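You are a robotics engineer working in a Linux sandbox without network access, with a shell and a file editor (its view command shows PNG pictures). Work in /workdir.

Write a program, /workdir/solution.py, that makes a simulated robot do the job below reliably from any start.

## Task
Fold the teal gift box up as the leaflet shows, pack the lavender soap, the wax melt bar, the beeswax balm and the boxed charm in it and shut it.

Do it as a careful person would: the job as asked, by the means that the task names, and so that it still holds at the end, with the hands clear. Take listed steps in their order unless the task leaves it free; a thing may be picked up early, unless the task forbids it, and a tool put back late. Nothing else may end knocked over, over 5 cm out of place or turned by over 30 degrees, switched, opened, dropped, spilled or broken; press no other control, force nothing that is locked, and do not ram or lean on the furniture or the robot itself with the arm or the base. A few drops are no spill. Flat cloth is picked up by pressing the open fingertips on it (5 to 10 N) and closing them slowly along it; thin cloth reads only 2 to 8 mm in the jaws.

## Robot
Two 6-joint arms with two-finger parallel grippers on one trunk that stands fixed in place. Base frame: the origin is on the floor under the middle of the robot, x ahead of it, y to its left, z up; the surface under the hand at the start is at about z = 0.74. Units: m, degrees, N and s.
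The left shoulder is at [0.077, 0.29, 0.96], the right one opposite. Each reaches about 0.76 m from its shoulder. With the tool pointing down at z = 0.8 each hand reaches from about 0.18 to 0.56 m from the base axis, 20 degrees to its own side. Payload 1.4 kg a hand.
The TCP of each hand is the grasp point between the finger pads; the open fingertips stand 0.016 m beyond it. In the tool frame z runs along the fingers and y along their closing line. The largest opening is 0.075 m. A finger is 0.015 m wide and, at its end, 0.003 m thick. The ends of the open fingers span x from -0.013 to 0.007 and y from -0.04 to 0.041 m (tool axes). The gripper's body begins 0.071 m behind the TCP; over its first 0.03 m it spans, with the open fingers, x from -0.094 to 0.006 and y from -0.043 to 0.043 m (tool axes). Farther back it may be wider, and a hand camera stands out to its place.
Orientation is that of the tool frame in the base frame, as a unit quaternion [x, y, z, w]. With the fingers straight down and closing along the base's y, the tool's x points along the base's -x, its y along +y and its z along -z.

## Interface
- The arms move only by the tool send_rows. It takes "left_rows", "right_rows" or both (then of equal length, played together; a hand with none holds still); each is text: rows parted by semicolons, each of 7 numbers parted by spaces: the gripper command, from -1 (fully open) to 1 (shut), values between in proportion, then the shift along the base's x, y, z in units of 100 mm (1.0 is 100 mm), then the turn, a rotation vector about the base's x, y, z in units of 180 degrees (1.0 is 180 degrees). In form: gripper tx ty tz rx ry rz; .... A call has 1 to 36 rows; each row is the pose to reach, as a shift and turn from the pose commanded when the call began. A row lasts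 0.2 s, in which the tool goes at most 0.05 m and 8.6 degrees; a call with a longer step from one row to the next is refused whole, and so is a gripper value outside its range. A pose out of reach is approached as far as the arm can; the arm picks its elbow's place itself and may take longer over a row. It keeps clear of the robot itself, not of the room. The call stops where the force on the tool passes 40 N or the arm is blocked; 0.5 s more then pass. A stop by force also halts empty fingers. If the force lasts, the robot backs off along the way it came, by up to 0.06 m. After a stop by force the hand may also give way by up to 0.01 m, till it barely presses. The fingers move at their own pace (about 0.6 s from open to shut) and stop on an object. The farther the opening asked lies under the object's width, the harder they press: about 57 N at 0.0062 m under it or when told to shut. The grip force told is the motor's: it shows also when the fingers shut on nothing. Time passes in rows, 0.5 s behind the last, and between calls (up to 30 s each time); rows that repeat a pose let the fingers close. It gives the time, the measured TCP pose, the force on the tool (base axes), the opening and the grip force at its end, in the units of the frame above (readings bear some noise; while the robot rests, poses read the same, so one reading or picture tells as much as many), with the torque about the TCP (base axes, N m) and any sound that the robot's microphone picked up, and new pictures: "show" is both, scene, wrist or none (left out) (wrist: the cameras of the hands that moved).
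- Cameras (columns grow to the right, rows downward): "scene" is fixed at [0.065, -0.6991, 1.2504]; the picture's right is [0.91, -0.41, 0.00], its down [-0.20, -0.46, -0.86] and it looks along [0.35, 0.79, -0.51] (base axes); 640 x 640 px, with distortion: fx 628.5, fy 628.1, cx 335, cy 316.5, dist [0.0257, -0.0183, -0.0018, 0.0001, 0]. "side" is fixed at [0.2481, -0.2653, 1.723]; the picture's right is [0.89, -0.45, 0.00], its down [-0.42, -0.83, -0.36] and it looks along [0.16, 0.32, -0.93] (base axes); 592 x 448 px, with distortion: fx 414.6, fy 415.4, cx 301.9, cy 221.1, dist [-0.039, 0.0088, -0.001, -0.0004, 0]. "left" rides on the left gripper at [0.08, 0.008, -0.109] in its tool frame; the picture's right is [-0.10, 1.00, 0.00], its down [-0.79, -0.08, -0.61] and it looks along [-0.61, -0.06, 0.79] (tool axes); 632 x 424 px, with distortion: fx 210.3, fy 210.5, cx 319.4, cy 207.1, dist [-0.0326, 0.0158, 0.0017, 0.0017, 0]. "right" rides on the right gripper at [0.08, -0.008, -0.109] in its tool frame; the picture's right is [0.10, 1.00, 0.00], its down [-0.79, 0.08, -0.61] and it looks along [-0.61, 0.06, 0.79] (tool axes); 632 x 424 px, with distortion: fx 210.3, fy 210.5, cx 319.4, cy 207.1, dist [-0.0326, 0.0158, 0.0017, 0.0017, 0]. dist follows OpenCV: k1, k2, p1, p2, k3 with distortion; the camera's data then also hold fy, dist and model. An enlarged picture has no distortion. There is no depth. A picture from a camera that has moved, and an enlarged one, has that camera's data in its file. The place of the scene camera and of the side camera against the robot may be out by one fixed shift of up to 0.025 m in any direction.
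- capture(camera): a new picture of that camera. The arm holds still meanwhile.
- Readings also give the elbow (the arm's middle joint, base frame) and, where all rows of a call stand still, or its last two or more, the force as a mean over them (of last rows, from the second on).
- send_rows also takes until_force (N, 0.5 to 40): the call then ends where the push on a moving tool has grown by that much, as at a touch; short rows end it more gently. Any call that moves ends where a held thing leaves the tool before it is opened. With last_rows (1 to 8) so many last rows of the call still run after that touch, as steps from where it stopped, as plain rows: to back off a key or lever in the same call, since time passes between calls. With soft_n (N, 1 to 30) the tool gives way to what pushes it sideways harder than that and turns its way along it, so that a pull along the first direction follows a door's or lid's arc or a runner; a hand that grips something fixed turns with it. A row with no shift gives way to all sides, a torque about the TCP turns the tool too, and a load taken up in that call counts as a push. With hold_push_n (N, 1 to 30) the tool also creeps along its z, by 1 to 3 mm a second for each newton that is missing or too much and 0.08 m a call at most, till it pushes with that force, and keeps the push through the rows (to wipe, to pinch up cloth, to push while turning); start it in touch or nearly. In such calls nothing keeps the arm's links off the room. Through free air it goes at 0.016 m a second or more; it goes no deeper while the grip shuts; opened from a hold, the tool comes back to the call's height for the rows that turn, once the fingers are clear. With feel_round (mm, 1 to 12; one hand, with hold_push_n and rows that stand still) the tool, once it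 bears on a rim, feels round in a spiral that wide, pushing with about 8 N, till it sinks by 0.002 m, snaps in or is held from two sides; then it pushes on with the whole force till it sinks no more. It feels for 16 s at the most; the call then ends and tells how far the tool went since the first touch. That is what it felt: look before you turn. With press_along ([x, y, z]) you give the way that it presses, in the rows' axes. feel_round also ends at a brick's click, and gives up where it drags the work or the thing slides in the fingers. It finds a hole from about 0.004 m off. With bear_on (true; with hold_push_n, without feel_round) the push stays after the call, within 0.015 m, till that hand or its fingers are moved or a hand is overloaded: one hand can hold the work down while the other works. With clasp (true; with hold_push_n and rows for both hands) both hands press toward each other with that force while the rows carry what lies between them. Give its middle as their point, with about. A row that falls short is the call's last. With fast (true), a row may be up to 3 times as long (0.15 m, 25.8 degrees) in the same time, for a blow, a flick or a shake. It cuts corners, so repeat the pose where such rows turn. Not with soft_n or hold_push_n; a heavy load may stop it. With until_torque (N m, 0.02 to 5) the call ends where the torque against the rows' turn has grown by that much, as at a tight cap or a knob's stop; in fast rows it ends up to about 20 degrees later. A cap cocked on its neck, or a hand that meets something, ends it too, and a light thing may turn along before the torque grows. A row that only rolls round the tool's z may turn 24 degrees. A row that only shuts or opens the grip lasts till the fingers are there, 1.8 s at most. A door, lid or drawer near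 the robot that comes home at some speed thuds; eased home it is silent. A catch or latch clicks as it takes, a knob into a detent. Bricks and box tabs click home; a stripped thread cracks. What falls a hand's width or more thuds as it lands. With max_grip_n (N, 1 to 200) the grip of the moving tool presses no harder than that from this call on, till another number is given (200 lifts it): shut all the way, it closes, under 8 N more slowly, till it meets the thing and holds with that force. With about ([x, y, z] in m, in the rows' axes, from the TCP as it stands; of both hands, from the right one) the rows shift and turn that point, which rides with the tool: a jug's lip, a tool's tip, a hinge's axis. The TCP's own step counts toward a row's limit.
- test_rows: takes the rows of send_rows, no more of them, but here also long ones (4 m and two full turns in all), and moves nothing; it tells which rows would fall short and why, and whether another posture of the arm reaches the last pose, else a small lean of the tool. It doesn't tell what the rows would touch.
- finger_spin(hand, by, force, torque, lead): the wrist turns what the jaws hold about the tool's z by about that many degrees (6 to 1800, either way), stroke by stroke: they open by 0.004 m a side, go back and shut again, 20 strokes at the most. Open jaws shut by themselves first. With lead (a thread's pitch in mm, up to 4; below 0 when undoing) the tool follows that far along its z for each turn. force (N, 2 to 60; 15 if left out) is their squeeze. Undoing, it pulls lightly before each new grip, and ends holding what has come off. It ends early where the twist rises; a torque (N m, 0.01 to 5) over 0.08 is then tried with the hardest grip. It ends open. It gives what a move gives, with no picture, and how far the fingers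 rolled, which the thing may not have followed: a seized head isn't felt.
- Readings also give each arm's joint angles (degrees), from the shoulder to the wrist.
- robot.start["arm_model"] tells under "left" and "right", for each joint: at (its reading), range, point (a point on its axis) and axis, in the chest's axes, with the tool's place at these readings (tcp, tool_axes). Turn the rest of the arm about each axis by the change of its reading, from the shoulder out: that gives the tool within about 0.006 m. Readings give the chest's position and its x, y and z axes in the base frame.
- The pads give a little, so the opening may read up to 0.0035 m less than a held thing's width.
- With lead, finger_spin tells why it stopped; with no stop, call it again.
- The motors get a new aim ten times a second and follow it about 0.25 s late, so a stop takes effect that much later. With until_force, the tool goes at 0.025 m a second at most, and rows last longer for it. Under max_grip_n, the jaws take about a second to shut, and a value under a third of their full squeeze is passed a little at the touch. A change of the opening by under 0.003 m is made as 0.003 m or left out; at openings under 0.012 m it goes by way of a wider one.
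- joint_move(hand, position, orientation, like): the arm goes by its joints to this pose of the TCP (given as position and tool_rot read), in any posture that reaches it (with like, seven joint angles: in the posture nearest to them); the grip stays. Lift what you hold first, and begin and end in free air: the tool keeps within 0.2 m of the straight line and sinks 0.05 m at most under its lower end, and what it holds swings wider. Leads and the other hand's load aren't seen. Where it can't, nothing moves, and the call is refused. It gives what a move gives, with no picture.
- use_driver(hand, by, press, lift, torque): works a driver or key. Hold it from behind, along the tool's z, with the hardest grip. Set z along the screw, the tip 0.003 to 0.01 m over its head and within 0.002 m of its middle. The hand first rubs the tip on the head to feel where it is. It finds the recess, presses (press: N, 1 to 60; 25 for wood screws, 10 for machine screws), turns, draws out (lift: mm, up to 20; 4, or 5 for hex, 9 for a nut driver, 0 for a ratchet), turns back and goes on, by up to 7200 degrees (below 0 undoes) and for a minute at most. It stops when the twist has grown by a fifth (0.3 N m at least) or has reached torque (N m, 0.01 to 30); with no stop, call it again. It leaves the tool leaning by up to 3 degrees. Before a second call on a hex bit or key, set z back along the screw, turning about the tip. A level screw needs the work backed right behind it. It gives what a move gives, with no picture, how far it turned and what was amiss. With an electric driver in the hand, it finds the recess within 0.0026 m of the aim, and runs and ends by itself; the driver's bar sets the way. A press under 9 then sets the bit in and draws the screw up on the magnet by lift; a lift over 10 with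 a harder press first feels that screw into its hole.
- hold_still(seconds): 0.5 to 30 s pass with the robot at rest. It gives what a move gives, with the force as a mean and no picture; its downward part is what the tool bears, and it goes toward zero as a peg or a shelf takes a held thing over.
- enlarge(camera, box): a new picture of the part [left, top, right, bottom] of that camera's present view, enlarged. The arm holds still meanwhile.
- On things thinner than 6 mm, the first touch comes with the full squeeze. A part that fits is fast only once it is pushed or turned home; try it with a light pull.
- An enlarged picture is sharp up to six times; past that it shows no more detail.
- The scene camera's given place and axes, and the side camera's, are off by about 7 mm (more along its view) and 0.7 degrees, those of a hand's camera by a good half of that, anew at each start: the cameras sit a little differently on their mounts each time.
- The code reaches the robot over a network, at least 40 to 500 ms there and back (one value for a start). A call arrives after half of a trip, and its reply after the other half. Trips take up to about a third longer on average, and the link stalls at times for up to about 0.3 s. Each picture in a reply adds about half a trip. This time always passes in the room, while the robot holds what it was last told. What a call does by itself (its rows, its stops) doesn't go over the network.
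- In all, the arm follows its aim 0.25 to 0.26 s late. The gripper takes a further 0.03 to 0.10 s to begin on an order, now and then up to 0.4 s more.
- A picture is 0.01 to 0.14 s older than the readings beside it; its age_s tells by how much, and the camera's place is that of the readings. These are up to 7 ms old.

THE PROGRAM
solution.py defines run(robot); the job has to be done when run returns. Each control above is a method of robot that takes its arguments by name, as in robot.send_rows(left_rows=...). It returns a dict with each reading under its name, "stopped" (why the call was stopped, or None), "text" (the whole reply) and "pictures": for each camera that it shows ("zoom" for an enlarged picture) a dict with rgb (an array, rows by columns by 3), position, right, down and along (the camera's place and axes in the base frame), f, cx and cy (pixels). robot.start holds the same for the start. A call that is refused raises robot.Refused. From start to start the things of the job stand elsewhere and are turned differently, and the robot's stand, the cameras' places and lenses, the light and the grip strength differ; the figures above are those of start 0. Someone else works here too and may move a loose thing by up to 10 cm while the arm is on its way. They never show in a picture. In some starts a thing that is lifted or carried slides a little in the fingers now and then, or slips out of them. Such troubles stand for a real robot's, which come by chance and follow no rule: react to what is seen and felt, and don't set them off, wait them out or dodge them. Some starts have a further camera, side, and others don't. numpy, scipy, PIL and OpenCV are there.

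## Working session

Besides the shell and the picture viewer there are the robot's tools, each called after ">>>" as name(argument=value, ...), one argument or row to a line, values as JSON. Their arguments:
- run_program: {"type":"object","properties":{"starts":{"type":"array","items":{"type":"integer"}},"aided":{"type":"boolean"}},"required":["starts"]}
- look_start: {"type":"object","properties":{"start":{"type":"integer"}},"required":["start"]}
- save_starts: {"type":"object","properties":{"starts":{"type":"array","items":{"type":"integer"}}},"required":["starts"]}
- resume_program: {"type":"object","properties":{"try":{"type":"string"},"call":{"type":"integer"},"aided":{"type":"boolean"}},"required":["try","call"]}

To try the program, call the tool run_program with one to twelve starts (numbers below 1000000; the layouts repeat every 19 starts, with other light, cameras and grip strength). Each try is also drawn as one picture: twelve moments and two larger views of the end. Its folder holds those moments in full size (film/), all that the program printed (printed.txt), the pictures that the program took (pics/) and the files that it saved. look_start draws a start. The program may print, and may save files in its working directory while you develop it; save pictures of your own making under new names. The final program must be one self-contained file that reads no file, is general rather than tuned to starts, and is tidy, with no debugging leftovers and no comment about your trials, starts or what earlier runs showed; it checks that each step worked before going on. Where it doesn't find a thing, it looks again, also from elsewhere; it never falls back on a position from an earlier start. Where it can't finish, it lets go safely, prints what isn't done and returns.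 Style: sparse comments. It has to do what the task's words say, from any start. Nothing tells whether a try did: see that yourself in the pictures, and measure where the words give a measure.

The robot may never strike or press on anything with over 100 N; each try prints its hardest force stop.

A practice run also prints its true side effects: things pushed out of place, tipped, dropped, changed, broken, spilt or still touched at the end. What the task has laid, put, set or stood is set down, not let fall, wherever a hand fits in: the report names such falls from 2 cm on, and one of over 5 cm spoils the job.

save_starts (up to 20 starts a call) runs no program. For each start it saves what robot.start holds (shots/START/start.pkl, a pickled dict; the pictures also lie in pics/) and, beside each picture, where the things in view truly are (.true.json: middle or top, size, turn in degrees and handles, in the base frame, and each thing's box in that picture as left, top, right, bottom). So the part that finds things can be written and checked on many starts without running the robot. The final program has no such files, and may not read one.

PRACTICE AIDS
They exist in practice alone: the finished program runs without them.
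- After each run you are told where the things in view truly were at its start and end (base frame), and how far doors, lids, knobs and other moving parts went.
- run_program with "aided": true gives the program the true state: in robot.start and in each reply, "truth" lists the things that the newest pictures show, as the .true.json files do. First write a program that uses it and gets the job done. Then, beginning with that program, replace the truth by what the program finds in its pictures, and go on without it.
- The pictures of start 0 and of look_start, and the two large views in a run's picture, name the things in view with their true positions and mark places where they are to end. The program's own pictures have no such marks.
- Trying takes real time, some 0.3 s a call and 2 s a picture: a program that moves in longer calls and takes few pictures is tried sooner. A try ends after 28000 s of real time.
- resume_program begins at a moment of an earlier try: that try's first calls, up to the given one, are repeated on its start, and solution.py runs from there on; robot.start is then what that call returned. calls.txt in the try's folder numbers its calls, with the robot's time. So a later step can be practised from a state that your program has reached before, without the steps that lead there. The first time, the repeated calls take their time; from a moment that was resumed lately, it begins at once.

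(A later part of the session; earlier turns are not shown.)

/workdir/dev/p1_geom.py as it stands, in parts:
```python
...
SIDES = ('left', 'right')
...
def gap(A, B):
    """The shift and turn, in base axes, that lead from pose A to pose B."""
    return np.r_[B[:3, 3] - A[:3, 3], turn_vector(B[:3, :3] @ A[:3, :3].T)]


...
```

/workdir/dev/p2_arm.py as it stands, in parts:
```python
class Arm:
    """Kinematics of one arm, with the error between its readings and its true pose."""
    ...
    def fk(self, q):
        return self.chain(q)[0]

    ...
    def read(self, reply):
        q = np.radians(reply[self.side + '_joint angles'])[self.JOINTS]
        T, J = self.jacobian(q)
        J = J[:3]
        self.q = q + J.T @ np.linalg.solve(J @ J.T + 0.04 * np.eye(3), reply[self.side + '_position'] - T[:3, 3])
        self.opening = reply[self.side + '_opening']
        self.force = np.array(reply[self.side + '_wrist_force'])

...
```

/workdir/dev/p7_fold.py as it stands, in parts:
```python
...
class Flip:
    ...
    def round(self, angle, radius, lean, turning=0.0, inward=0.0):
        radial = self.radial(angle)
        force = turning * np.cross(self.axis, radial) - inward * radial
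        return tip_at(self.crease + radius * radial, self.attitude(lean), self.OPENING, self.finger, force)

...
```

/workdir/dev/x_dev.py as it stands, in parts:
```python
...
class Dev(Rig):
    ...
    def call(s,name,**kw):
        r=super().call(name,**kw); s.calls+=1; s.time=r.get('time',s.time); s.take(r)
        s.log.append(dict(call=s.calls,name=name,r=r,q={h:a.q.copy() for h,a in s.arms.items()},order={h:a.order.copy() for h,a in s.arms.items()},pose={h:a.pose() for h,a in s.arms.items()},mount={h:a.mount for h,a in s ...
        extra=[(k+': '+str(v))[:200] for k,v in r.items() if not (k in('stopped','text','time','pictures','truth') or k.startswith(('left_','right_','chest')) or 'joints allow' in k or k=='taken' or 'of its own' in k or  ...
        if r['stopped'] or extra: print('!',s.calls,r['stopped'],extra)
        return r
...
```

>>> run_program(
  starts=[6,11],
  aided=true,
)

```text
start 6: the program crashed; ended at 274 s after 140 calls; force stops 1, the hardest at 40 N; side effects: gw box lid is still touched; picture: runs/027_start6/film.png
truly, at the start (base frame, m): teal gift box middle [0.386, -0.015, 0.741], turned -100.0 degrees; lavender soap middle [0.34, 0.211, 0.749], turned -44.0 degrees; teal gift box inside top [0.388, -0.015, 0.743], turned -100.0 degrees; wax melt bar middle [0.445, 0.23, 0.748], turned -3.0 degrees; beeswax balm middle [0.358, -0.214, 0.749], turned -13.0 degrees; boxed charm middle [0.567, -0.224, 0.748], turned -34.0 degrees; teal gift box right front ear middle [0.267, -0.11, 0.741], turned to -0.0 degrees (shut 90.0, open 0.0); teal gift box left front ear middle [0.305, 0.115, 0.741], turned to -0.0 degrees (shut 90.0, open 0.0); teal gift box right side middle [0.367, -0.127, 0.741], turned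 to 0.0 degrees (shut 90.0, open 0.0); teal gift box left side middle [0.406, 0.098, 0.741], turned to 0.0 degrees (shut 90.0, open 0.0); teal gift box front wall middle [0.288, 0.002, 0.741], turned to -0.0 degrees (shut 90.0, open 0.0); teal gift box wall top middle [0.263, 0.006, 0.741], turned to -0.0 degrees (shut 90.0, open 0.0); teal gift box inner wall middle [0.238, 0.011, 0.741], turned to -0.0 degrees (shut 90.0, open 0.0); teal gift box right back ear middle [0.464, -0.144, 0.741], turned to 0.0 degrees (shut 90.0, open 0.0); teal gift box left back ear middle [0.503, 0.081, 0.741], turned to 0.0 degrees (shut 90.0, open 0.0); teal gift box back wall middle [0.484, -0.032, 0.741], turned to -0.0 degrees (shut 90.0, open 0.0)
truly, at the end (base frame, m): teal gift box middle [0.405, -0.047, 0.742], turned -79.0 degrees; lavender soap middle [0.34, 0.211, 0.749], turned -44.0 degrees; teal gift box inside top [0.406, -0.047, 0.743], turned -79.0 degrees; wax melt bar middle [0.445, 0.23, 0.748], turned -3.0 degrees; beeswax balm middle [0.328, -0.428, 0.749], turned -14.0 degrees; boxed charm middle [0.446, -0.428, 0.748], turned -35.0 degrees; teal gift box right back ear middle [0.519, -0.124, 0.764], turned to -0.6 degrees (shut 90.0, open 0.0); teal gift box right lid wing middle [0.616, -0.114, 0.742], turned to 0.1 degrees (shut 90.0, open 0.0); teal gift box left back ear middle [0.463, 0.037, 0.769], turned to 91.3 degrees (shut 90.0, open 0.0); teal gift box left side middle [0.387, 0.048, 0.764], turned to 76.1 degrees (shut 90.0, open 0.0); teal gift box lid middle [0.595, -0.012, 0.741], turned to 0.0 degrees (shut 90.0, open 0.0); teal gift box back wall middle [0.502, -0.029, 0.742], turned to -0.0 degrees (shut 90.0, open 0.0); teal gift box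 right side middle [0.422, -0.141, 0.764], turned to 79.7 degrees (shut 90.0, open 0.0); teal gift box lid flap middle [0.683, 0.004, 0.742], turned to 0.1 degrees (shut 90.0, open 0.0); teal gift box left front ear middle [0.287, 0.029, 0.764], turned to 1.4 degrees (shut 90.0, open 0.0); teal gift box front wall middle [0.307, -0.066, 0.742], turned to 0.1 degrees (shut 90.0, open 0.0)
truly, parts that move: teal gift box right front ear turns from 90 (shut) to 0 (open) degrees: -0 at the start, -7.1 to -0 on the way, -0.6 at the end; teal gift box left front ear turns from 90 (shut) to 0 (open) degrees: -0 at the start, -10.9 to 1.5 on the way, 1.4 at the end; teal gift box right side turns from 90 (shut) to 0 (open) degrees: 0 at the start, 0 to 137.9 on the way, 79.7 at the end; teal gift box left side turns from 90 (shut) to 0 (open) degrees: 0 at the start, 0 to 139.7 on the way, 76.1 at the end; teal gift box front wall turns from 90 (shut) to 0 (open) degrees: -0 at the start, -0 to 0.5 on the way, 0.1 at the end; teal gift box wall top turns from 90 (shut) to 0 (open) degrees: -0 at the start, -0 to -0 on the way, -0 at the end; teal gift box inner wall turns from 90 (shut) to 0 (open) degrees: -0 at the start, -0 to -0 on the way, -0 at the end; teal gift box right back ear turns from 90 (shut) to 0 (open) degrees: 0 at the start, -7.1 to 0.4 on the way, -0.6 at the end
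ar right 0.86 -79 0.94
! 124 None ['stops so far: 1, the hardest at 40 N']
! 125 None ['stops so far: 1, the hardest at 40 N']
! 126 None ['stops so far: 1, the hardest at 40 N']
! 127 None ['stops so far: 1, the hardest at 40 N']
! 128 None ['stops so far: 1, the hardest at 40 N']
! 129 None ['stops so far: 1, the hardest at 40 N']
! 130 None ['stops so far: 1, the hardest at 40 N']
! 131 None ['stops so far: 1, the hardest at 40 N']
! 132 None ['stops so far: 1, the hardest at 40 N']
133 top (np.float64(-0.015272764691509132), 2) [0.405, -0.047, 0.741] -79.0 0 rse=79 lse=76 lber=91
! 134 None ['stops so far: 1, the hardest at 40 N']
! 135 None ['stops so far: 1, the hardest at 40 N']
136 right front ear [0.405, -0.047, 0.742] -79.0 0 rse=79 lse=76 lber=91
! 137 None ['stops so far: 1, the hardest at 40 N']
checkpoint ears call 137 t 265.0
left lid wing left 0.98 15 pin 0.85 39 [190. -55.   3.] [ 0.47  0.36 -0.81]
! 138 None ['stops so far: 1, the hardest at 40 N']
! 139 None ['stops so far: 1, the hardest at 40 N']
! 140 stopped in row 9 (right hand): the arm was blocked (hand on something outside); the commanded pose is now the measured one ['stops so far: 2, the hardest at 40 N', 'stopped in row 9 (right hand): the arm was blocked (hand on something outside); the commanded pose is now the measured one']
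Traceback (most recent call last):
  File "solution.py", line 1034, in run
    for sd in SIDES: do_flip(g,sd+' lid wing',165,[(190,-SIGN[sd]*35),(190,-SIGN[sd]*55)],lift=6.5)
                     ~~~~~~~^^^^^^^^^^^^^^^^^^^^^^^^^^^^^^^^^^^^^^^^^^^^^^^^^^^^^^^^^^^^^^^^^^^^^^^
  File "solution.py", line 996, in do_flip
    press(g,pin)
    ~~~~~^^^^^^^
  File "solution.py", line 684, in press
    rig.move({plan.hand: [pin.aim(0), pin.bracing(0 * Z)]}, step=0.008)
    ~~~~~~~~^^^^^^^^^^^^^^^^^^^^^^^^^^^^^^^^^^^^^^^^^^^^^^^^^^^^^^^^^^^
  File "solution.py", line 514, in move
    self.send({hand: rows + rows[-1:] * hold for hand, rows in steps.items()})
    ~~~~~~~~~^^^^^^^^^^^^^^^^^^^^^^^^^^^^^^^^^^^^^^^^^^^^^^^^^^^^^^^^^^^^^^^^^
  File "solution.py", line 483, in send
    raise Trouble(reply['stopped'])
<run_path>.Trouble: stopped in row 9 (right hand): the arm was blocked (hand on something outside); the commanded pose is now the measured one

start 11: the program crashed; ended at 260 s after 137 calls; force stops 0; side effects: gw box lid is still touched; picture: runs/027_start11/film.png
truly, at the start (base frame, m): teal gift box middle [0.321, -0.014, 0.741], turned -98.0 degrees; lavender soap middle [0.537, 0.291, 0.749], turned 97.0 degrees; teal gift box inside top [0.323, -0.014, 0.743], turned -98.0 degrees; wax melt bar middle [0.45, 0.259, 0.748], turned 10.0 degrees; beeswax balm middle [0.235, -0.243, 0.749], turned 24.0 degrees; boxed charm middle [0.4, -0.397, 0.748], turned -47.0 degrees; teal gift box right side middle [0.305, -0.127, 0.741], turned to 0.0 degrees (shut 90.0, open 0.0); teal gift box left side middle [0.337, 0.099, 0.741], turned to 0.0 degrees (shut 90.0, open 0.0); teal gift box left front ear middle [0.236, 0.113, 0.741],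 turned to -0.0 degrees (shut 90.0, open 0.0); teal gift box right back ear middle [0.403, -0.141, 0.741], turned to 0.0 degrees (shut 90.0, open 0.0); teal gift box right front ear middle [0.204, -0.113, 0.741], turned to -0.0 degrees (shut 90.0, open 0.0); teal gift box left back ear middle [0.435, 0.085, 0.741], turned to 0.0 degrees (shut 90.0, open 0.0); teal gift box front wall middle [0.223, 0.0, 0.741], turned to -0.0 degrees (shut 90.0, open 0.0); teal gift box wall top middle [0.197, 0.004, 0.741], turned to -0.0 degrees (shut 90.0, open 0.0); teal gift box back wall middle [0.419, -0.028, 0.741], turned to -0.0 degrees (shut 90.0, open 0.0); teal gift box inner wall middle [0.172, 0.007, 0.741], turned to -0.0 degrees (shut 90.0, open 0.0)
truly, at the end (base frame, m): teal gift box middle [0.338, 0.006, 0.742], turned -94.0 degrees; lavender soap middle [0.537, 0.291, 0.749], turned 97.0 degrees; teal gift box inside top [0.34, 0.005, 0.743], turned -94.0 degrees; wax melt bar middle [0.45, 0.259, 0.748], turned 10.0 degrees; beeswax balm middle [0.331, -0.417, 0.749], turned 24.0 degrees; boxed charm middle [0.45, -0.42, 0.748], turned -47.0 degrees; teal gift box right lid wing middle [0.525, -0.113, 0.742], turned to 0.1 degrees (shut 90.0, open 0.0); teal gift box lid middle [0.531, -0.009, 0.741], turned to 0.4 degrees (shut 90.0, open 0.0); teal gift box back wall middle [0.437, -0.002, 0.742], turned to -0.5 degrees (shut 90.0, open 0.0); teal gift box right back ear middle [0.408, -0.075, 0.771], turned to 83.0 degrees (shut 90.0, open 0.0); teal gift box lid flap middle [0.62, -0.016, 0.742], turned to 0.0 degrees (shut 90.0, open 0.0); teal gift box left back ear middle [0.444, 0.094, 0.764], turned to 0.0 degrees (shut 90.0, open 0.0); teal gift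 box left side middle [0.345, 0.102, 0.764], turned to 76.5 degrees (shut 90.0, open 0.0); teal gift box left lid wing middle [0.541, 0.094, 0.742], turned to 0.1 degrees (shut 90.0, open 0.0); teal gift box left front ear middle [0.263, 0.081, 0.77], turned to 75.0 degrees (shut 90.0, open 0.0); teal gift box right side middle [0.33, -0.093, 0.763], turned to 71.7 degrees (shut 90.0, open 0.0)
truly, parts that move: teal gift box right side turns from 90 (shut) to 0 (open) degrees: 0 at the start, 0 to 135.8 on the way, 71.7 at the end; teal gift box left side turns from 90 (shut) to 0 (open) degrees: 0 at the start, 0 to 136.6 on the way, 76.5 at the end; teal gift box left front ear turns from 90 (shut) to 0 (open) degrees: -0 at the start, -4.4 to 132.5 on the way, 75 at the end; teal gift box right back ear turns from 90 (shut) to 0 (open) degrees: 0 at the start, -2.7 to 145.8 on the way, 83 at the end; teal gift box right front ear turns from 90 (shut) to 0 (open) degrees: -0 at the start, -2.7 to 0.1 on the way, -1.1 at the end; teal gift box left back ear turns from 90 (shut) to 0 (open) degrees: 0 at the start, -4.4 to 0 on the way, 0 at the end; teal gift box front wall turns from 90 (shut) to 0 (open) degrees: -0 at the start, -0 to 0.8 on the way, 0.7 at the end; teal gift box wall top turns from 90 (shut) to 0 (open) degrees: -0 at the start, -0 to -0 on the way, 0 at the end
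 hand out of reach, approached as far as the arm can: row 1 (row 1: the arm would meet the other arm; short by 0.007 m and 0.0 degrees)']
! 124 None ['right hand out of reach, approached as far as the arm can: row 1 (row 1: the arm would meet the other arm; short by 0.024 m and 2.0 degrees)']
! 125 None ['right hand out of reach, approached as far as the arm can: row 2 (row 2: the arm would meet the other arm; short by 0.026 m and 0.0 degrees)']
! 126 None ['right hand out of reach, approached as far as the arm can: row 1 (row 1: the arm would meet the other arm; short by 0.01 m and 2.0 degrees)']
! 127 None ['right hand out of reach, approached as far as the arm can: row 2 (row 2: the arm would meet the other arm; short by 0.005 m and 5.0 degrees)']
129 top (np.float64(-0.16707633844873218), 2) [0.357, 0.005, 0.742] -91.0 0 rse=71 lse=76 lfer=75 rber=83
132 right front ear [0.338, 0.006, 0.742] -94.0 0 rse=71 lse=76 lfer=75 rber=83
checkpoint ears call 134 t 251.2
left lid wing left 1.0 8 pin 0.89 40 [190. -55.   3.] [ 0.39  0.48 -0.79]
! 137 stopped in row 9 (right hand): the arm was blocked (hand on something outside); the commanded pose is now the measured one ['stops so far: 1', 'stopped in row 9 (right hand): the arm was blocked (hand on something outside); the commanded pose is now the measured one']
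Traceback (most recent call last):
  File "solution.py", line 1034, in run
    for sd in SIDES: do_flip(g,sd+' lid wing',165,[(190,-SIGN[sd]*35),(190,-SIGN[sd]*55)],lift=6.5)
                     ~~~~~~~^^^^^^^^^^^^^^^^^^^^^^^^^^^^^^^^^^^^^^^^^^^^^^^^^^^^^^^^^^^^^^^^^^^^^^^
  File "solution.py", line 996, in do_flip
    press(g,pin)
    ~~~~~^^^^^^^
  File "solution.py", line 684, in press
    rig.move({plan.hand: [pin.aim(0), pin.bracing(0 * Z)]}, step=0.008)
    ~~~~~~~~^^^^^^^^^^^^^^^^^^^^^^^^^^^^^^^^^^^^^^^^^^^^^^^^^^^^^^^^^^^
  File "solution.py", line 514, in move
    self.send({hand: rows + rows[-1:] * hold for hand, rows in steps.items()})
    ~~~~~~~~~^^^^^^^^^^^^^^^^^^^^^^^^^^^^^^^^^^^^^^^^^^^^^^^^^^^^^^^^^^^^^^^^^
  File "solution.py", line 483, in send
    raise Trouble(reply['stopped'])
<run_path>.Trouble: stopped in row 9 (right hand): the arm was blocked (hand on something outside); the commanded pose is now the measured one
```

```bash
cd /workdir; cut -c1-260 runs/027_start6/printed.txt
```

```text
[0.   0.18 1.81 1.15 1.58 0.03] 1.8
[-0.    0.18  1.81  1.13  1.57  0.  ] 2.7
mount [-3.7  1.8  2.6] [-0.  -0.1  0.   0.1]
look left 180 0.13 [  2.3 -14.6  16.8] [-4.2 -5.3 -2. ]
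look left 211 0.15 [ 2.   6.9 -3.3] [-1.  -1.2  0.4]
look left 170 0.11 [-3.1 -2.  -3.5] [ 0.4  0.3 -0. ]
mount [ 4.4  1.9 -1.1] [-0.   0.1  0.  -0.1]
look right 187 0.11 [ 5.3  8.3 14.1] [ 3.4 -3.4 -0. ]
look right 190 0.11 [ 0.6 -3.9 -3. ] [ 0.7 -0.2  0.2]
look right 160 0.09 [-2.3  1.9 -1.8] [-0.4 -0.  -0. ]
19 cal [0.386, -0.015, 0.741] -100.0 0 
checkpoint cal call 19 t 30.9
boxed charm 0.0366
beeswax balm 0.0462
33 parked [0.386, -0.015, 0.741] -100.0 0 
left side left 1.0 8 pin 0.91 30 [  0. -15.   3.] [ 0.29  0.3  -0.91]
44 pried [-0.09 -0.29  2.13] [ 6.65 37.56 27.48] [0.389, -0.008, 0.741] -100.0 0 lse=26
50 top (np.float64(0.004626120191812305), 12.0) [0.389, -0.008, 0.741] -100.0 0 lfer=-10 lse=139 lber=-10
53 left side [0.389, -0.008, 0.742] -100.0 0 lse=81
haul left left side 1.0
59 grip 0.0023 [0.39, -0.007, 0.742] -100.0 0 lse=80
63 moved [0.361, 0.0, 0.742] -90.0 0 lse=80
checkpoint A call 64 t 114.5
right side right 1.0 8 pin 0.92 33 [ 0. 15.  3.] [ 0.24 -0.33 -0.91]
75 pried [-1.8   5.24  1.23] [ -1.76 -32.62  27.14] [0.362, -0.001, 0.741] -90.0 0 rse=17 lse=80
81 top (np.float64(0.0014450699903186587), 6.97728732293769) [0.362, -0.001, 0.741] -90.0 0 rfer=-7 rse=137 lse=80 rber=-7
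84 right side [0.362, -0.001, 0.742] -90.0 0 rse=80 lse=80
checkpoint sides call 85 t 154.4
left back ear left 0.92 75 0.9
94 top (np.float64(-0.005853658078945158), 2) [0.371, 0.005, 0.741] -90.0 0 rse=80 lse=81 lber=159
97 left back ear [0.371, 0.005, 0.742] -90.0 0 rse=80 lse=76 lber=91
left front ear left 0.76 60 0.98
! 98 None ['right hand out of reach, approached as far as the arm can: row 15 (row 15: the arm would meet the other arm; short by 0.019 m and 0.0 degrees)']
! 99 None ['right hand out of reach, approached as far as the arm can: row 1 (row 1: the arm would meet the other arm; short by 0.033 m and 2.0 degrees)']
! 100 None ['right hand out of reach, approached as far as the arm can: row 1 (row 1: the arm would meet the other arm; short by 0.004 m and 0.0 degrees)']
106 top (np.float64(-0.00849973451546066), 2) [0.403, -0.047, 0.742] -79.0 0 rse=79 lse=76 lber=91
109 left front ear [0.403, -0.047, 0.742] -79.0 0 rse=79 lse=76 lber=91
right back ear right 0.85 -64 0.92
! 114 stopped (left hand): the force on the tool passed its limit at 40 N (the readings are from after the stop) (forearm on the other arm); the commanded pose is now the measured one ['the left forearm leant on something, up to 8 N: ', 'stops so far: 1, the h
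! 115 None ['stops so far: 1, the hardest at 40 N']
! 116 None ['stops so far: 1, the hardest at 40 N']
! 117 None ['stops so far: 1, the hardest at 40 N']
! 118 None ['stops so far: 1, the hardest at 40 N']
! 119 None ['stops so far: 1, the hardest at 40 N']
120 top (np.float64(-0.014849053174423884), 2) [0.405, -0.047, 0.742] -79.0 0 rse=79 lse=76 lber=91
! 121 None ['stops so far: 1, the hardest at 40 N']
! 122 None ["left hand out of reach, approached as far as the arm can: row 6 (row 6: the arm can't take that pose from this posture; short by 0.026 m and 1.0 degrees)", 'stops so far: 1, the hardest at 40 N']
123 right back ear [0.405, -0.047, 0.742] -79.0 0 rse=79 lse=76 lber=91
right front ear right 0.86 -79 0.94
! 124 None ['stops so far: 1, the hardest at 40 N']
! 125 None ['stops so far: 1, the hardest at 40 N']
! 126 None ['stops so far: 1, the hardest at 40 N']
! 127 None ['stops so far: 1, the hardest at 40 N']
! 128 None ['stops so far: 1, the hardest at 40 N']
! 129 None ['stops so far: 1, the hardest at 40 N']
! 130 None ['stops so far: 1, the hardest at 40 N']
! 131 None ['stops so far: 1, the hardest at 40 N']
! 132 None ['stops so far: 1, the hardest at 40 N']
133 top (np.float64(-0.015272764691509132), 2) [0.405, -0.047, 0.741] -79.0 0 rse=79 lse=76 lber=91
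! 134 None ['stops so far: 1, the hardest at 40 N']
! 135 None ['stops so far: 1, the hardest at 40 N']
136 right front ear [0.405, -0.047, 0.742] -79.0 0 rse=79 lse=76 lber=91
! 137 None ['stops so far: 1, the hardest at 40 N']
checkpoint ears call 137 t 265.0
left lid wing left 0.98 15 pin 0.85 39 [190. -55.   3.] [ 0.47  0.36 -0.81]
! 138 None ['stops so far: 1, the hardest at 40 N']
! 139 None ['stops so far: 1, the hardest at 40 N']
! 140 stopped in row 9 (right hand): the arm was blocked (hand on something outside); the commanded pose is now the measured one ['stops so far: 2, the hardest at 40 N', 'stopped in row 9 (right hand): the arm was blocked (hand on something outside); the comma
Traceback (most recent call last):
  File "solution.py", line 1034, in run
    for sd in SIDES: do_flip(g,sd+' lid wing',165,[(190,-SIGN[sd]*35),(190,-SIGN[sd]*55)],lift=6.5)
                     ~~~~~~~^^^^^^^^^^^^^^^^^^^^^^^^^^^^^^^^^^^^^^^^^^^^^^^^^^^^^^^^^^^^^^^^^^^^^^^
  File "solution.py", line 996, in do_flip
    press(g,pin)
    ~~~~~^^^^^^^
  File "solution.py", line 684, in press
    rig.move({plan.hand: [pin.aim(0), pin.bracing(0 * Z)]}, step=0.008)
    ~~~~~~~~^^^^^^^^^^^^^^^^^^^^^^^^^^^^^^^^^^^^^^^^^^^^^^^^^^^^^^^^^^^
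  File "solution.py", line 514, in move
    self.send({hand: rows + rows[-1:] * hold for hand, rows in steps.items()})
    ~~~~~~~~~^^^^^^^^^^^^^^^^^^^^^^^^^^^^^^^^^^^^^^^^^^^^^^^^^^^^^^^^^^^^^^^^^
  File "solution.py", line 483, in send
    raise Trouble(reply['stopped'])
<run_path>.Trouble: stopped in row 9 (right hand): the arm was blocked (hand on something outside); the commanded pose is now the measured one
```

```bash
cd /workdir; sed -i "s/or k==r\['stopped'\])\]/or k==r['stopped'] or k=='stops so far')]/" dev/x_dev.py; cat > /tmp/c.py <<'E'
import pickle,glob
for f in ('p1_geom','p2_arm','p3_body','p4_box','p5_rig'): exec(open('dev/%s.py'%f).read())
np.set_printoptions(suppress=True,precision=1,linewidth=200)
for k in (6,11):
  s=pickle.load(open(f'shots/{k}/start.pkl','rb')); A={h:Arm(h,s) for h in SIDES}; last=None
  L=pickle.load(open(f'runs/027_start{k}/log.pkl','rb'))
  for l in L:
    for h in SIDES:
        d=gap(A[h].fk(l['q'][h]),A[h].fk(l['order'][h])); n=np.linalg.norm(d[:3])*1000
        if n>45 and l['name']=='send_rows' and (l['call']<90 or l is L[-1]) and (last is None or abs(n-last)>1): last=n; print(k,l['call'],h,round(n),d[:3]*1000,np.degrees(l['order'][h]-l['q'][h]),l['r'][h+'_wrist_force'])
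  print(L[-1]['r']['text'][-700:])
E
python3 /tmp/c.py; tail -4 runs/027_start11/calls.txt
```

```text
6 36 right 112 [-69.9 -59.8 -64.2] [ 0.4  8.4  3.9  5.9  4.6 -1.2] [-0.6, -3.8, 30.1]
6 41 left 75 [-11.  -74.    7.3] [  4.5   1.6  -1.1  -6.1 -13.4   4.5] [0.7, 16.9, 5.9]
6 41 right 83 [-52.4 -25.4 -58.5] [1.7 7.7 2.9 0.6 1.1 0.1] [-1.6, -8.4, 30.6]
6 42 left 79 [ -5.5 -72.9  29.6] [  4.2  -1.4  -1.6  -4.5 -12.9   4.7] [1.7, 13.8, 0.8]
6 42 right 84 [-53.4 -27.4 -59.2] [ 1.7  7.7  3.   0.8  1.3 -0. ] [-2.1, -8.9, 29.6]
6 43 right 112 [-69.7 -59.4 -63.8] [ 0.6  8.4  3.8  6.   5.  -1.4] [-2.7, -4.6, 30.6]
6 67 left 108 [-59.2  62.7 -64.6] [ 0.2  8.4  4.   4.2  6.2 -1. ] [-2.5, 4.7, 29.6]
6 72 left 82 [-48.2  29.4 -59.9] [ 1.6  7.8  3.2 -0.5  2.2  0.2] [-1.3, 10.2, 30.8]
6 72 right 73 [16.4 69.3 17.5] [  3.1   1.1  -2.4  -9.  -11.9   3.9] [-4.8, -15.1, 6.6]
6 73 left 83 [-48.6  31.2 -60.3] [ 1.6  7.9  3.2 -0.2  2.5  0.1] [-0.4, 9.5, 31.5]
6 73 right 85 [19.9 74.5 36.8] [  3.4  -1.3  -3.   -8.1 -11.5   4.8] [-1.8, -14.7, 2.6]
6 74 left 108 [-59.3  62.6 -64.5] [ 0.4  8.4  3.9  4.4  6.5 -1.2] [-2.3, 4.2, 31.6]
6 88 right 91 [-54.8 -50.5 -52.3] [ 0.1  5.5  1.7  9.8 -2.8  1.6] [-5.4, -3.8, 23.9]
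6 140 right 179 [-104.5  -44.1 -138.7] [ 1.  15.3  1.   7.6  6.9 -2.2] [0.8, -0.6, 3.0]
 74.6, 41.8, 62.2, -3.5]
left_elbow: [0.251, 0.19, 1.132]
right_position: [0.5643, -0.0908, 0.7537]
right_tool_rot: [0.194, 0.951, 0.189, 0.146]
right_wrist_force: [0.8, -0.6, 3.0]
right_moment: [0.02, -0.04, -0.01]
right_opening: 0.0
right_grasp_force: 0.0
right_joint angles: [16.1, 59.9, 0.0, 71.1, 23.5, 78.8, 41.7]
right_elbow: [0.2991, -0.231, 1.0921]
right joints allow a turn about the tool's z of: [70.0, -160.0]
chest position: [-0.0002, -0.0001, 0.96]
chest axes: [[1.0, -0.0001, 0.0001], [0.0001, 1.0, 0.0], [-0.0001, 0.0, 1.0]]
stops so far: 2, the hardest at 40 N
stopped in row 9 (right hand): the arm was blocked (hand on something outside); the commanded pose is now the measured one
11 36 right 90 [-43.2 -59.1 -51.7] [ 0.2  6.9  3.7  3.1  7.5 -0.6] [-0.2, -1.4, 27.3]
11 41 left 67 [  3.  -65.   16.5] [  3.2   1.   -2.   -7.3 -11.9   4. ] [-0.5, 14.2, 5.1]
11 41 right 60 [-25.9 -26.  -47.8] [ 1.   6.6  2.7 -2.5  3.8  0.5] [0.1, -6.2, 27.6]
11 42 left 80 [  7.2 -71.5  34.8] [  3.6  -1.5  -2.5  -6.9 -11.7   4.9] [0.9, 14.5, 1.1]
11 42 right 62 [-26.9 -27.8 -48.7] [ 1.   6.7  2.7 -2.2  4.   0.4] [-0.5, -6.1, 29.7]
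11 43 right 88 [-42.3 -58.9 -50.4] [ 0.1  6.7  3.7  3.2  7.5 -0.7] [-0.1, -1.3, 27.1]
11 66 left 102 [-49.4  63.3 -62.8] [ 0.2  7.6  3.7  3.9  9.5 -1.7] [-0.6, 2.0, 26.8]
11 71 left 79 [-40.7  34.1 -58.2] [ 1.5  7.1  3.2 -0.3  5.4 -0.5] [-2.3, 7.8, 29.4]
11 71 right 70 [17.  64.6 21.8] [  2.9   0.8  -2.3  -9.  -11.1   3.7] [-4.6, -13.4, 4.6]
11 72 left 80 [-41.2  35.8 -59. ] [ 1.4  7.2  3.2 -0.   5.7 -0.6] [-0.6, 8.1, 28.9]
11 72 right 88 [21.4 73.1 43.2] [  3.4  -1.8  -3.2  -8.3 -11.2   5. ] [-1.0, -15.7, 0.3]
11 73 left 103 [-49.5  63.8 -63.1] [ 0.2  7.6  3.7  4.   9.6 -2. ] [-0.9, 2.6, 29.9]
11 86 right 92 [-53.1 -54.7 -51. ] [ 0.1  4.9  2.2 10.  -1.9  1.2] [-3.4, -3.1, 20.0]
11 137 left 61 [-13.7   8.4 -58.6] [  1.   -0.3  14.  -12.2   2.3  -0.3] [-1.5, 0.1, -0.9]
11 137 right 174 [-119.4  -62.9 -109.2] [ 0.2 10.3  5.3 12.6  6.2 -2. ] [-0.9, -1.5, 5.9]
34.0, 48.3, 0.0, 57.0, 72.9, 77.6, -6.6]
left_elbow: [0.24, 0.1779, 1.136]
right_position: [0.5178, -0.0696, 0.7601]
right_tool_rot: [-0.237, 0.912, 0.214, 0.257]
right_wrist_force: [-0.9, -1.5, 5.9]
right_moment: [-0.05, 0.0, -0.05]
right_opening: 0.0
right_grasp_force: 0.0
right_joint angles: [20.4, 49.2, 0.0, 93.0, 3.8, 69.4, -2.4]
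right_elbow: [0.2664, -0.2239, 1.1318]
right joints allow a turn about the tool's z of: [120.0, -120.0]
chest position: [-0.0002, -0.0001, 0.9599]
chest axes: [[1.0, -0.0001, 0.0002], [0.0001, 1.0, 0.0], [-0.0002, 0.0, 1.0]]
stops so far: 1
stopped in row 9 (right hand): the arm was blocked (hand on something outside); the commanded pose is now the measured one
134 251.2 s send_rows
135 256.5 s send_rows
136 257.5 s send_rows
137 260.4 s send_rows
```

```bash
cd /workdir; ls; ls dev; cat dev/bx.sh; wc -l dev/*.py; cat dev/p1_geom.py dev/p2_arm.py dev/p3_body.py
```

```text
dev
pics
runs
shots
solution.py
start0
a1.py
a2.py
a3.py
a4.py
a5.py
a6.py
base0.py
bx.sh
cal.pkl
e1.py
e10.py
e2.py
e3.py
e4.py
e5.py
e6.py
e7.py
e8.py
e9.py
fake.py
geo0.py
geo1.py
h1.py
h2.py
kin0.py
model0.py
mont.py
old_twist.py
p1_geom.py
p2_arm.py
p3_body.py
p4_box.py
p5_rig.py
p7_fold.py
r1.py
r2.py
t1.py
t2.py
t3.py
x_cal.py
x_dev.py
x_fold.py
x_rig.py
cd /workdir; python3 - "$1" <<'P'
import sys,re
parts=[open('dev/%s.py'%f).read() for f in ('p1_geom','p2_arm','p3_body')]
m=open('dev/model0.py').read().replace('PANELS','PANELS0'); c=open('dev/x_cal.py').read(); c=c[:c.index('def setup')]
parts+=[m,c]+[open('dev/%s.py'%f).read() for f in ('p4_box','p5_rig','p7_fold','x_dev',sys.argv[1])]
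s='\n'.join(parts); compile(s,'s','exec'); open('solution.py','w').write(s)
P
   15 dev/a1.py
   27 dev/a2.py
   28 dev/a3.py
   36 dev/a4.py
   14 dev/a5.py
   18 dev/a6.py
   69 dev/base0.py
   15 dev/e1.py
   14 dev/e10.py
   29 dev/e2.py
   27 dev/e3.py
   23 dev/e4.py
   23 dev/e5.py
   18 dev/e6.py
    9 dev/e7.py
   19 dev/e8.py
   11 dev/e9.py
   36 dev/fake.py
   17 dev/geo0.py
   17 dev/geo1.py
   14 dev/h1.py
   20 dev/h2.py
   30 dev/kin0.py
   74 dev/model0.py
   14 dev/mont.py
   48 dev/old_twist.py
   80 dev/p1_geom.py
  118 dev/p2_arm.py
   28 dev/p3_body.py
   74 dev/p4_box.py
  196 dev/p5_rig.py
  335 dev/p7_fold.py
   18 dev/r1.py
   22 dev/r2.py
    9 dev/t1.py
   27 dev/t2.py
   13 dev/t3.py
   73 dev/x_cal.py
   77 dev/x_dev.py
   77 dev/x_fold.py
  106 dev/x_rig.py
 1918 total
import heapq
import itertools
from collections import namedtuple

import cv2
import numpy as np
from scipy.spatial.transform import Rotation

SIDES = ('left', 'right')
SIGN = {'left': 1, 'right': -1}
TABLE = 0.74
CARD = 0.0028
MM = 0.001


def turn(vector):
    return cv2.Rodrigues(np.asarray(vector, float))[0]


def turn_vector(R):
    return Rotation.from_matrix(R).as_rotvec()


def frame(p=(0, 0, 0), R=None):
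    T = np.eye(4)
    T[:3, 3] = p
    if R is not None:
        T[:3, :3] = R
    return T


def rx(deg):
    return turn([np.radians(deg), 0, 0])


def ry(deg):
    return turn([0, np.radians(deg), 0])


def rz(deg):
    return turn([0, 0, np.radians(deg)])


def about(point, R):
    return frame(point - R @ point, R)


def carry(T, points):
    return np.asarray(points, float) @ T[:3, :3].T + T[:3, 3]


def invert(T):
    return frame(-T[:3, :3].T @ T[:3, 3], T[:3, :3].T)


def gap(A, B):
    """The shift and turn, in base axes, that lead from pose A to pose B."""
    return np.r_[B[:3, 3] - A[:3, 3], turn_vector(B[:3, :3] @ A[:3, :3].T)]


def nudged(T, step):
    return frame(T[:3, 3] + step[:3], turn(step[3:]) @ T[:3, :3])


def squared(R):
    u, _, vt = np.linalg.svd(R)
    return u @ vt


def unit(v):
    v = np.asarray(v, float)
    return v / (np.linalg.norm(v, axis=-1, keepdims=True) + 1e-12)


def wrap(angle, period=360):
    return (angle + period / 2) % period - period / 2


DOWN = np.diag([-1.0, 1.0, -1.0])


class Arm:
    """Kinematics of one arm, with the error between its readings and its true pose."""
    FRICTION = np.radians([0.3, 1.15, 0.75, 0.6, 0.6, 0.6])
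    FLEX = np.radians([0.0, 0.12, 0.25, 1.0, 1.5, 0.0])
    STIFFNESS = np.array([80.0, 80.0, 80.0, 10.0, 10.0, 10.0])
    JOINTS = [0, 1, 3, 4, 5, 6]

    def __init__(self, side, start):
        model = start['arm_model'][side]
        chest = np.round(start['chest position'], 3)
        self.side = side
        self.at = np.radians(model['at'])[self.JOINTS]
        self.limits = np.radians(model['range'])[self.JOINTS]
        self.points = np.array(model['point'])[self.JOINTS] + chest
        self.axes = unit(np.array(model['axis'])[self.JOINTS])
        self.home = frame(np.array(model['tcp']) + chest, squared(np.array(model['tool_axes']).T))
        self.offset = np.zeros(6)
        self.flex = self.FLEX.copy()
        self.local = np.zeros(6)
        self.read(start)
        self.width = self.opening
        self.slacken()
        pic = start['pictures'][side]
        axes = squared(np.stack([pic['right'], pic['down'], pic['along']], 1))
        self.mount = frame([0.0804, 0.0077 * SIGN[side], -0.1098], self.home[:3, :3].T @ axes)

    def chain(self, q):
        R, t = np.eye(3), np.zeros(3)
        points, axes = np.empty((6, 3)), np.empty((6, 3))
        for j, (p, a) in enumerate(zip(self.points, self.axes)):
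            points[j], axes[j] = R @ p + t, R @ a
            R = R @ turn(a * (q[j] - self.at[j]))
            t = points[j] - R @ p
        return frame(t, R) @ self.home, points, axes

    def fk(self, q):
        return self.chain(q)[0]

    def jacobian(self, q):
        T, points, axes = self.chain(q)
        return T, np.vstack([np.cross(axes, T[:3, 3] - points).T, axes.T])

    def ik(self, target, q):
        q = q.copy()
        for _ in range(40):
            T, J = self.jacobian(q)
            error = gap(T, target)
            if np.abs(error).max() < 2e-5:
                return q
            step = np.linalg.solve(J.T @ J + 1e-5 * np.eye(6), J.T @ error)
            q += step * min(1.0, 0.4 / np.abs(step).max())
        return None

    def weight(self, q):
        T, p, axes = self.chain(q)
        masses = np.array([0, 1.24, 0.85, 0.46, 0.35, 0.6])
        centres = np.array([p[0], (p[1] + p[2]) / 2, (p[2] + p[3]) / 2, (p[3] + p[4]) / 2, p[5],
                            carry(T, [-0.04, 0, -0.095])])
        moment = np.cumsum((masses[:, None] * centres)[::-1], 0)[::-1]
        moment -= np.cumsum(masses[::-1])[::-1, None] * p
        return (axes * np.cross(moment, [0, 0, -9.81])).sum(1)

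    def slack(self, q):
        return self.offset + self.local + self.flex * self.weight(q)

    def read(self, reply):
        q = np.radians(reply[self.side + '_joint angles'])[self.JOINTS]
        T, J = self.jacobian(q)
        J = J[:3]
        self.q = q + J.T @ np.linalg.solve(J @ J.T + 0.04 * np.eye(3), reply[self.side + '_position'] - T[:3, 3])
        self.opening = reply[self.side + '_opening']
        self.force = np.array(reply[self.side + '_wrist_force'])

    def pose(self):
        return self.fk(self.q + self.slack(self.q))

    def solve(self, target, seed):
        """The joint readings at which the tool truly is at the target, or None."""
        q = self.ik(target, seed + self.slack(seed))
        if q is None:
            return None
        q = q - self.slack(q - self.slack(q))
        return q if self.margin(q) > 0 else None

    def margin(self, q):
        return np.degrees(min((q - self.limits[:, 0]).min(), (self.limits[:, 1] - q).min())) - 2


    def seed(self, target):
        reach = heading(target[:3, 3] - self.points[0])
        roll = wrap(heading(-target[:3, 0]) - reach)
        return np.radians([-SIGN[self.side] * reach, 50, 70, 45, 90, SIGN[self.side] * np.clip(roll, -110, 110)])

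    def slacken(self):
        self.goal, self.order, self.sent = self.q.copy(), self.q.copy(), self.fk(self.q)
        self.drag, self.push = np.zeros(6), np.zeros(3)
        self.adrift = False

    def aim(self):
        return Aim(self.fk(self.goal + self.slack(self.goal)), self.width, self.push)

    def head_for(self, q, opening, force):
        """The joint order that brings the readings to q against friction and the force."""
        self.drag = np.clip(self.drag + (q - self.goal) / np.radians(0.15), -1, 1)
        self.goal, self.width, self.push = q, opening, force
        return self.pushing(q, force) + self.drag * self.FRICTION, opening

    def pushing(self, q, force):
        return q + self.jacobian(q)[1][:3].T @ force / self.STIFFNESS

    def rows(self, steps):
        start, rows = self.sent, []
        for self.order, opening in steps:
            self.sent = self.fk(self.order)
            d = gap(start, self.sent)
            rows.append([np.clip(1 - 2 * opening / OPEN, -1, 1), *d[:3] * 10, *d[3:] / np.pi])
        return ';'.join(' '.join(f'{x:.5f}' for x in row) for row in rows)

# Balls (x, y, z, radius) that cover a hand and one of its fingers, in tool axes.
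SHELL = MM * np.array([
    [-20, 24, -88, 24], [-20, -24, -88, 24], [-66, 24, -88, 24], [-66, -24, -88, 24], [-85, 0, -110, 18],
    [-44, 0, -120, 33], [-44, 0, -155, 33], [-44, 0, -190, 33], [87, 0, -118, 25], [50, 0, -125, 14],
    [15, 0, -130, 14]])
FINGER = MM * np.array([
    [-2, 2, 9, 7], [-6, 4, -10, 12], [-12, 6, -34, 17], [-8, 9, -60, 16], [-40, 9, -56, 17], [-75, 9, -66, 16]])
BALLS = 7 + len(SHELL) + 2 * len(FINGER)


def body(arm, q, opening):
    """Balls that cover the forearm and hand; the fingers' come last."""
    T, p, axes = arm.chain(q + arm.slack(q))
    finger = FINGER + [0, opening / 2, 0, 0]
    hand = np.vstack([SHELL, finger, finger * [1, -1, 1, 1]])
    hand[:, :3] = carry(T, hand[:, :3])
    out = unit((p[4] - p[5]) @ axes[4] * axes[4])
    forearm = [[*(p[2] + (p[3] - p[2]) * s), 0.045] for s in (0, 0.25, 0.5, 0.75, 1)]
    return np.vstack([forearm, [*(p[4] + 0.022 * out), 0.04], [*(p[3] + 0.04 * out), 0.035], hand])


def apart(a, b):
    return (np.linalg.norm(a[:, None, :3] - b[None, :, :3], axis=2) - a[:, 3:] - b[:, 3]).min(initial=1.0)


def off_trunk(balls):
    return (np.hypot(np.maximum(balls[:, 0] - 0.17, 0), np.maximum(balls[:, 2] - 0.868, 0)) - balls[:, 3]).min()
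```

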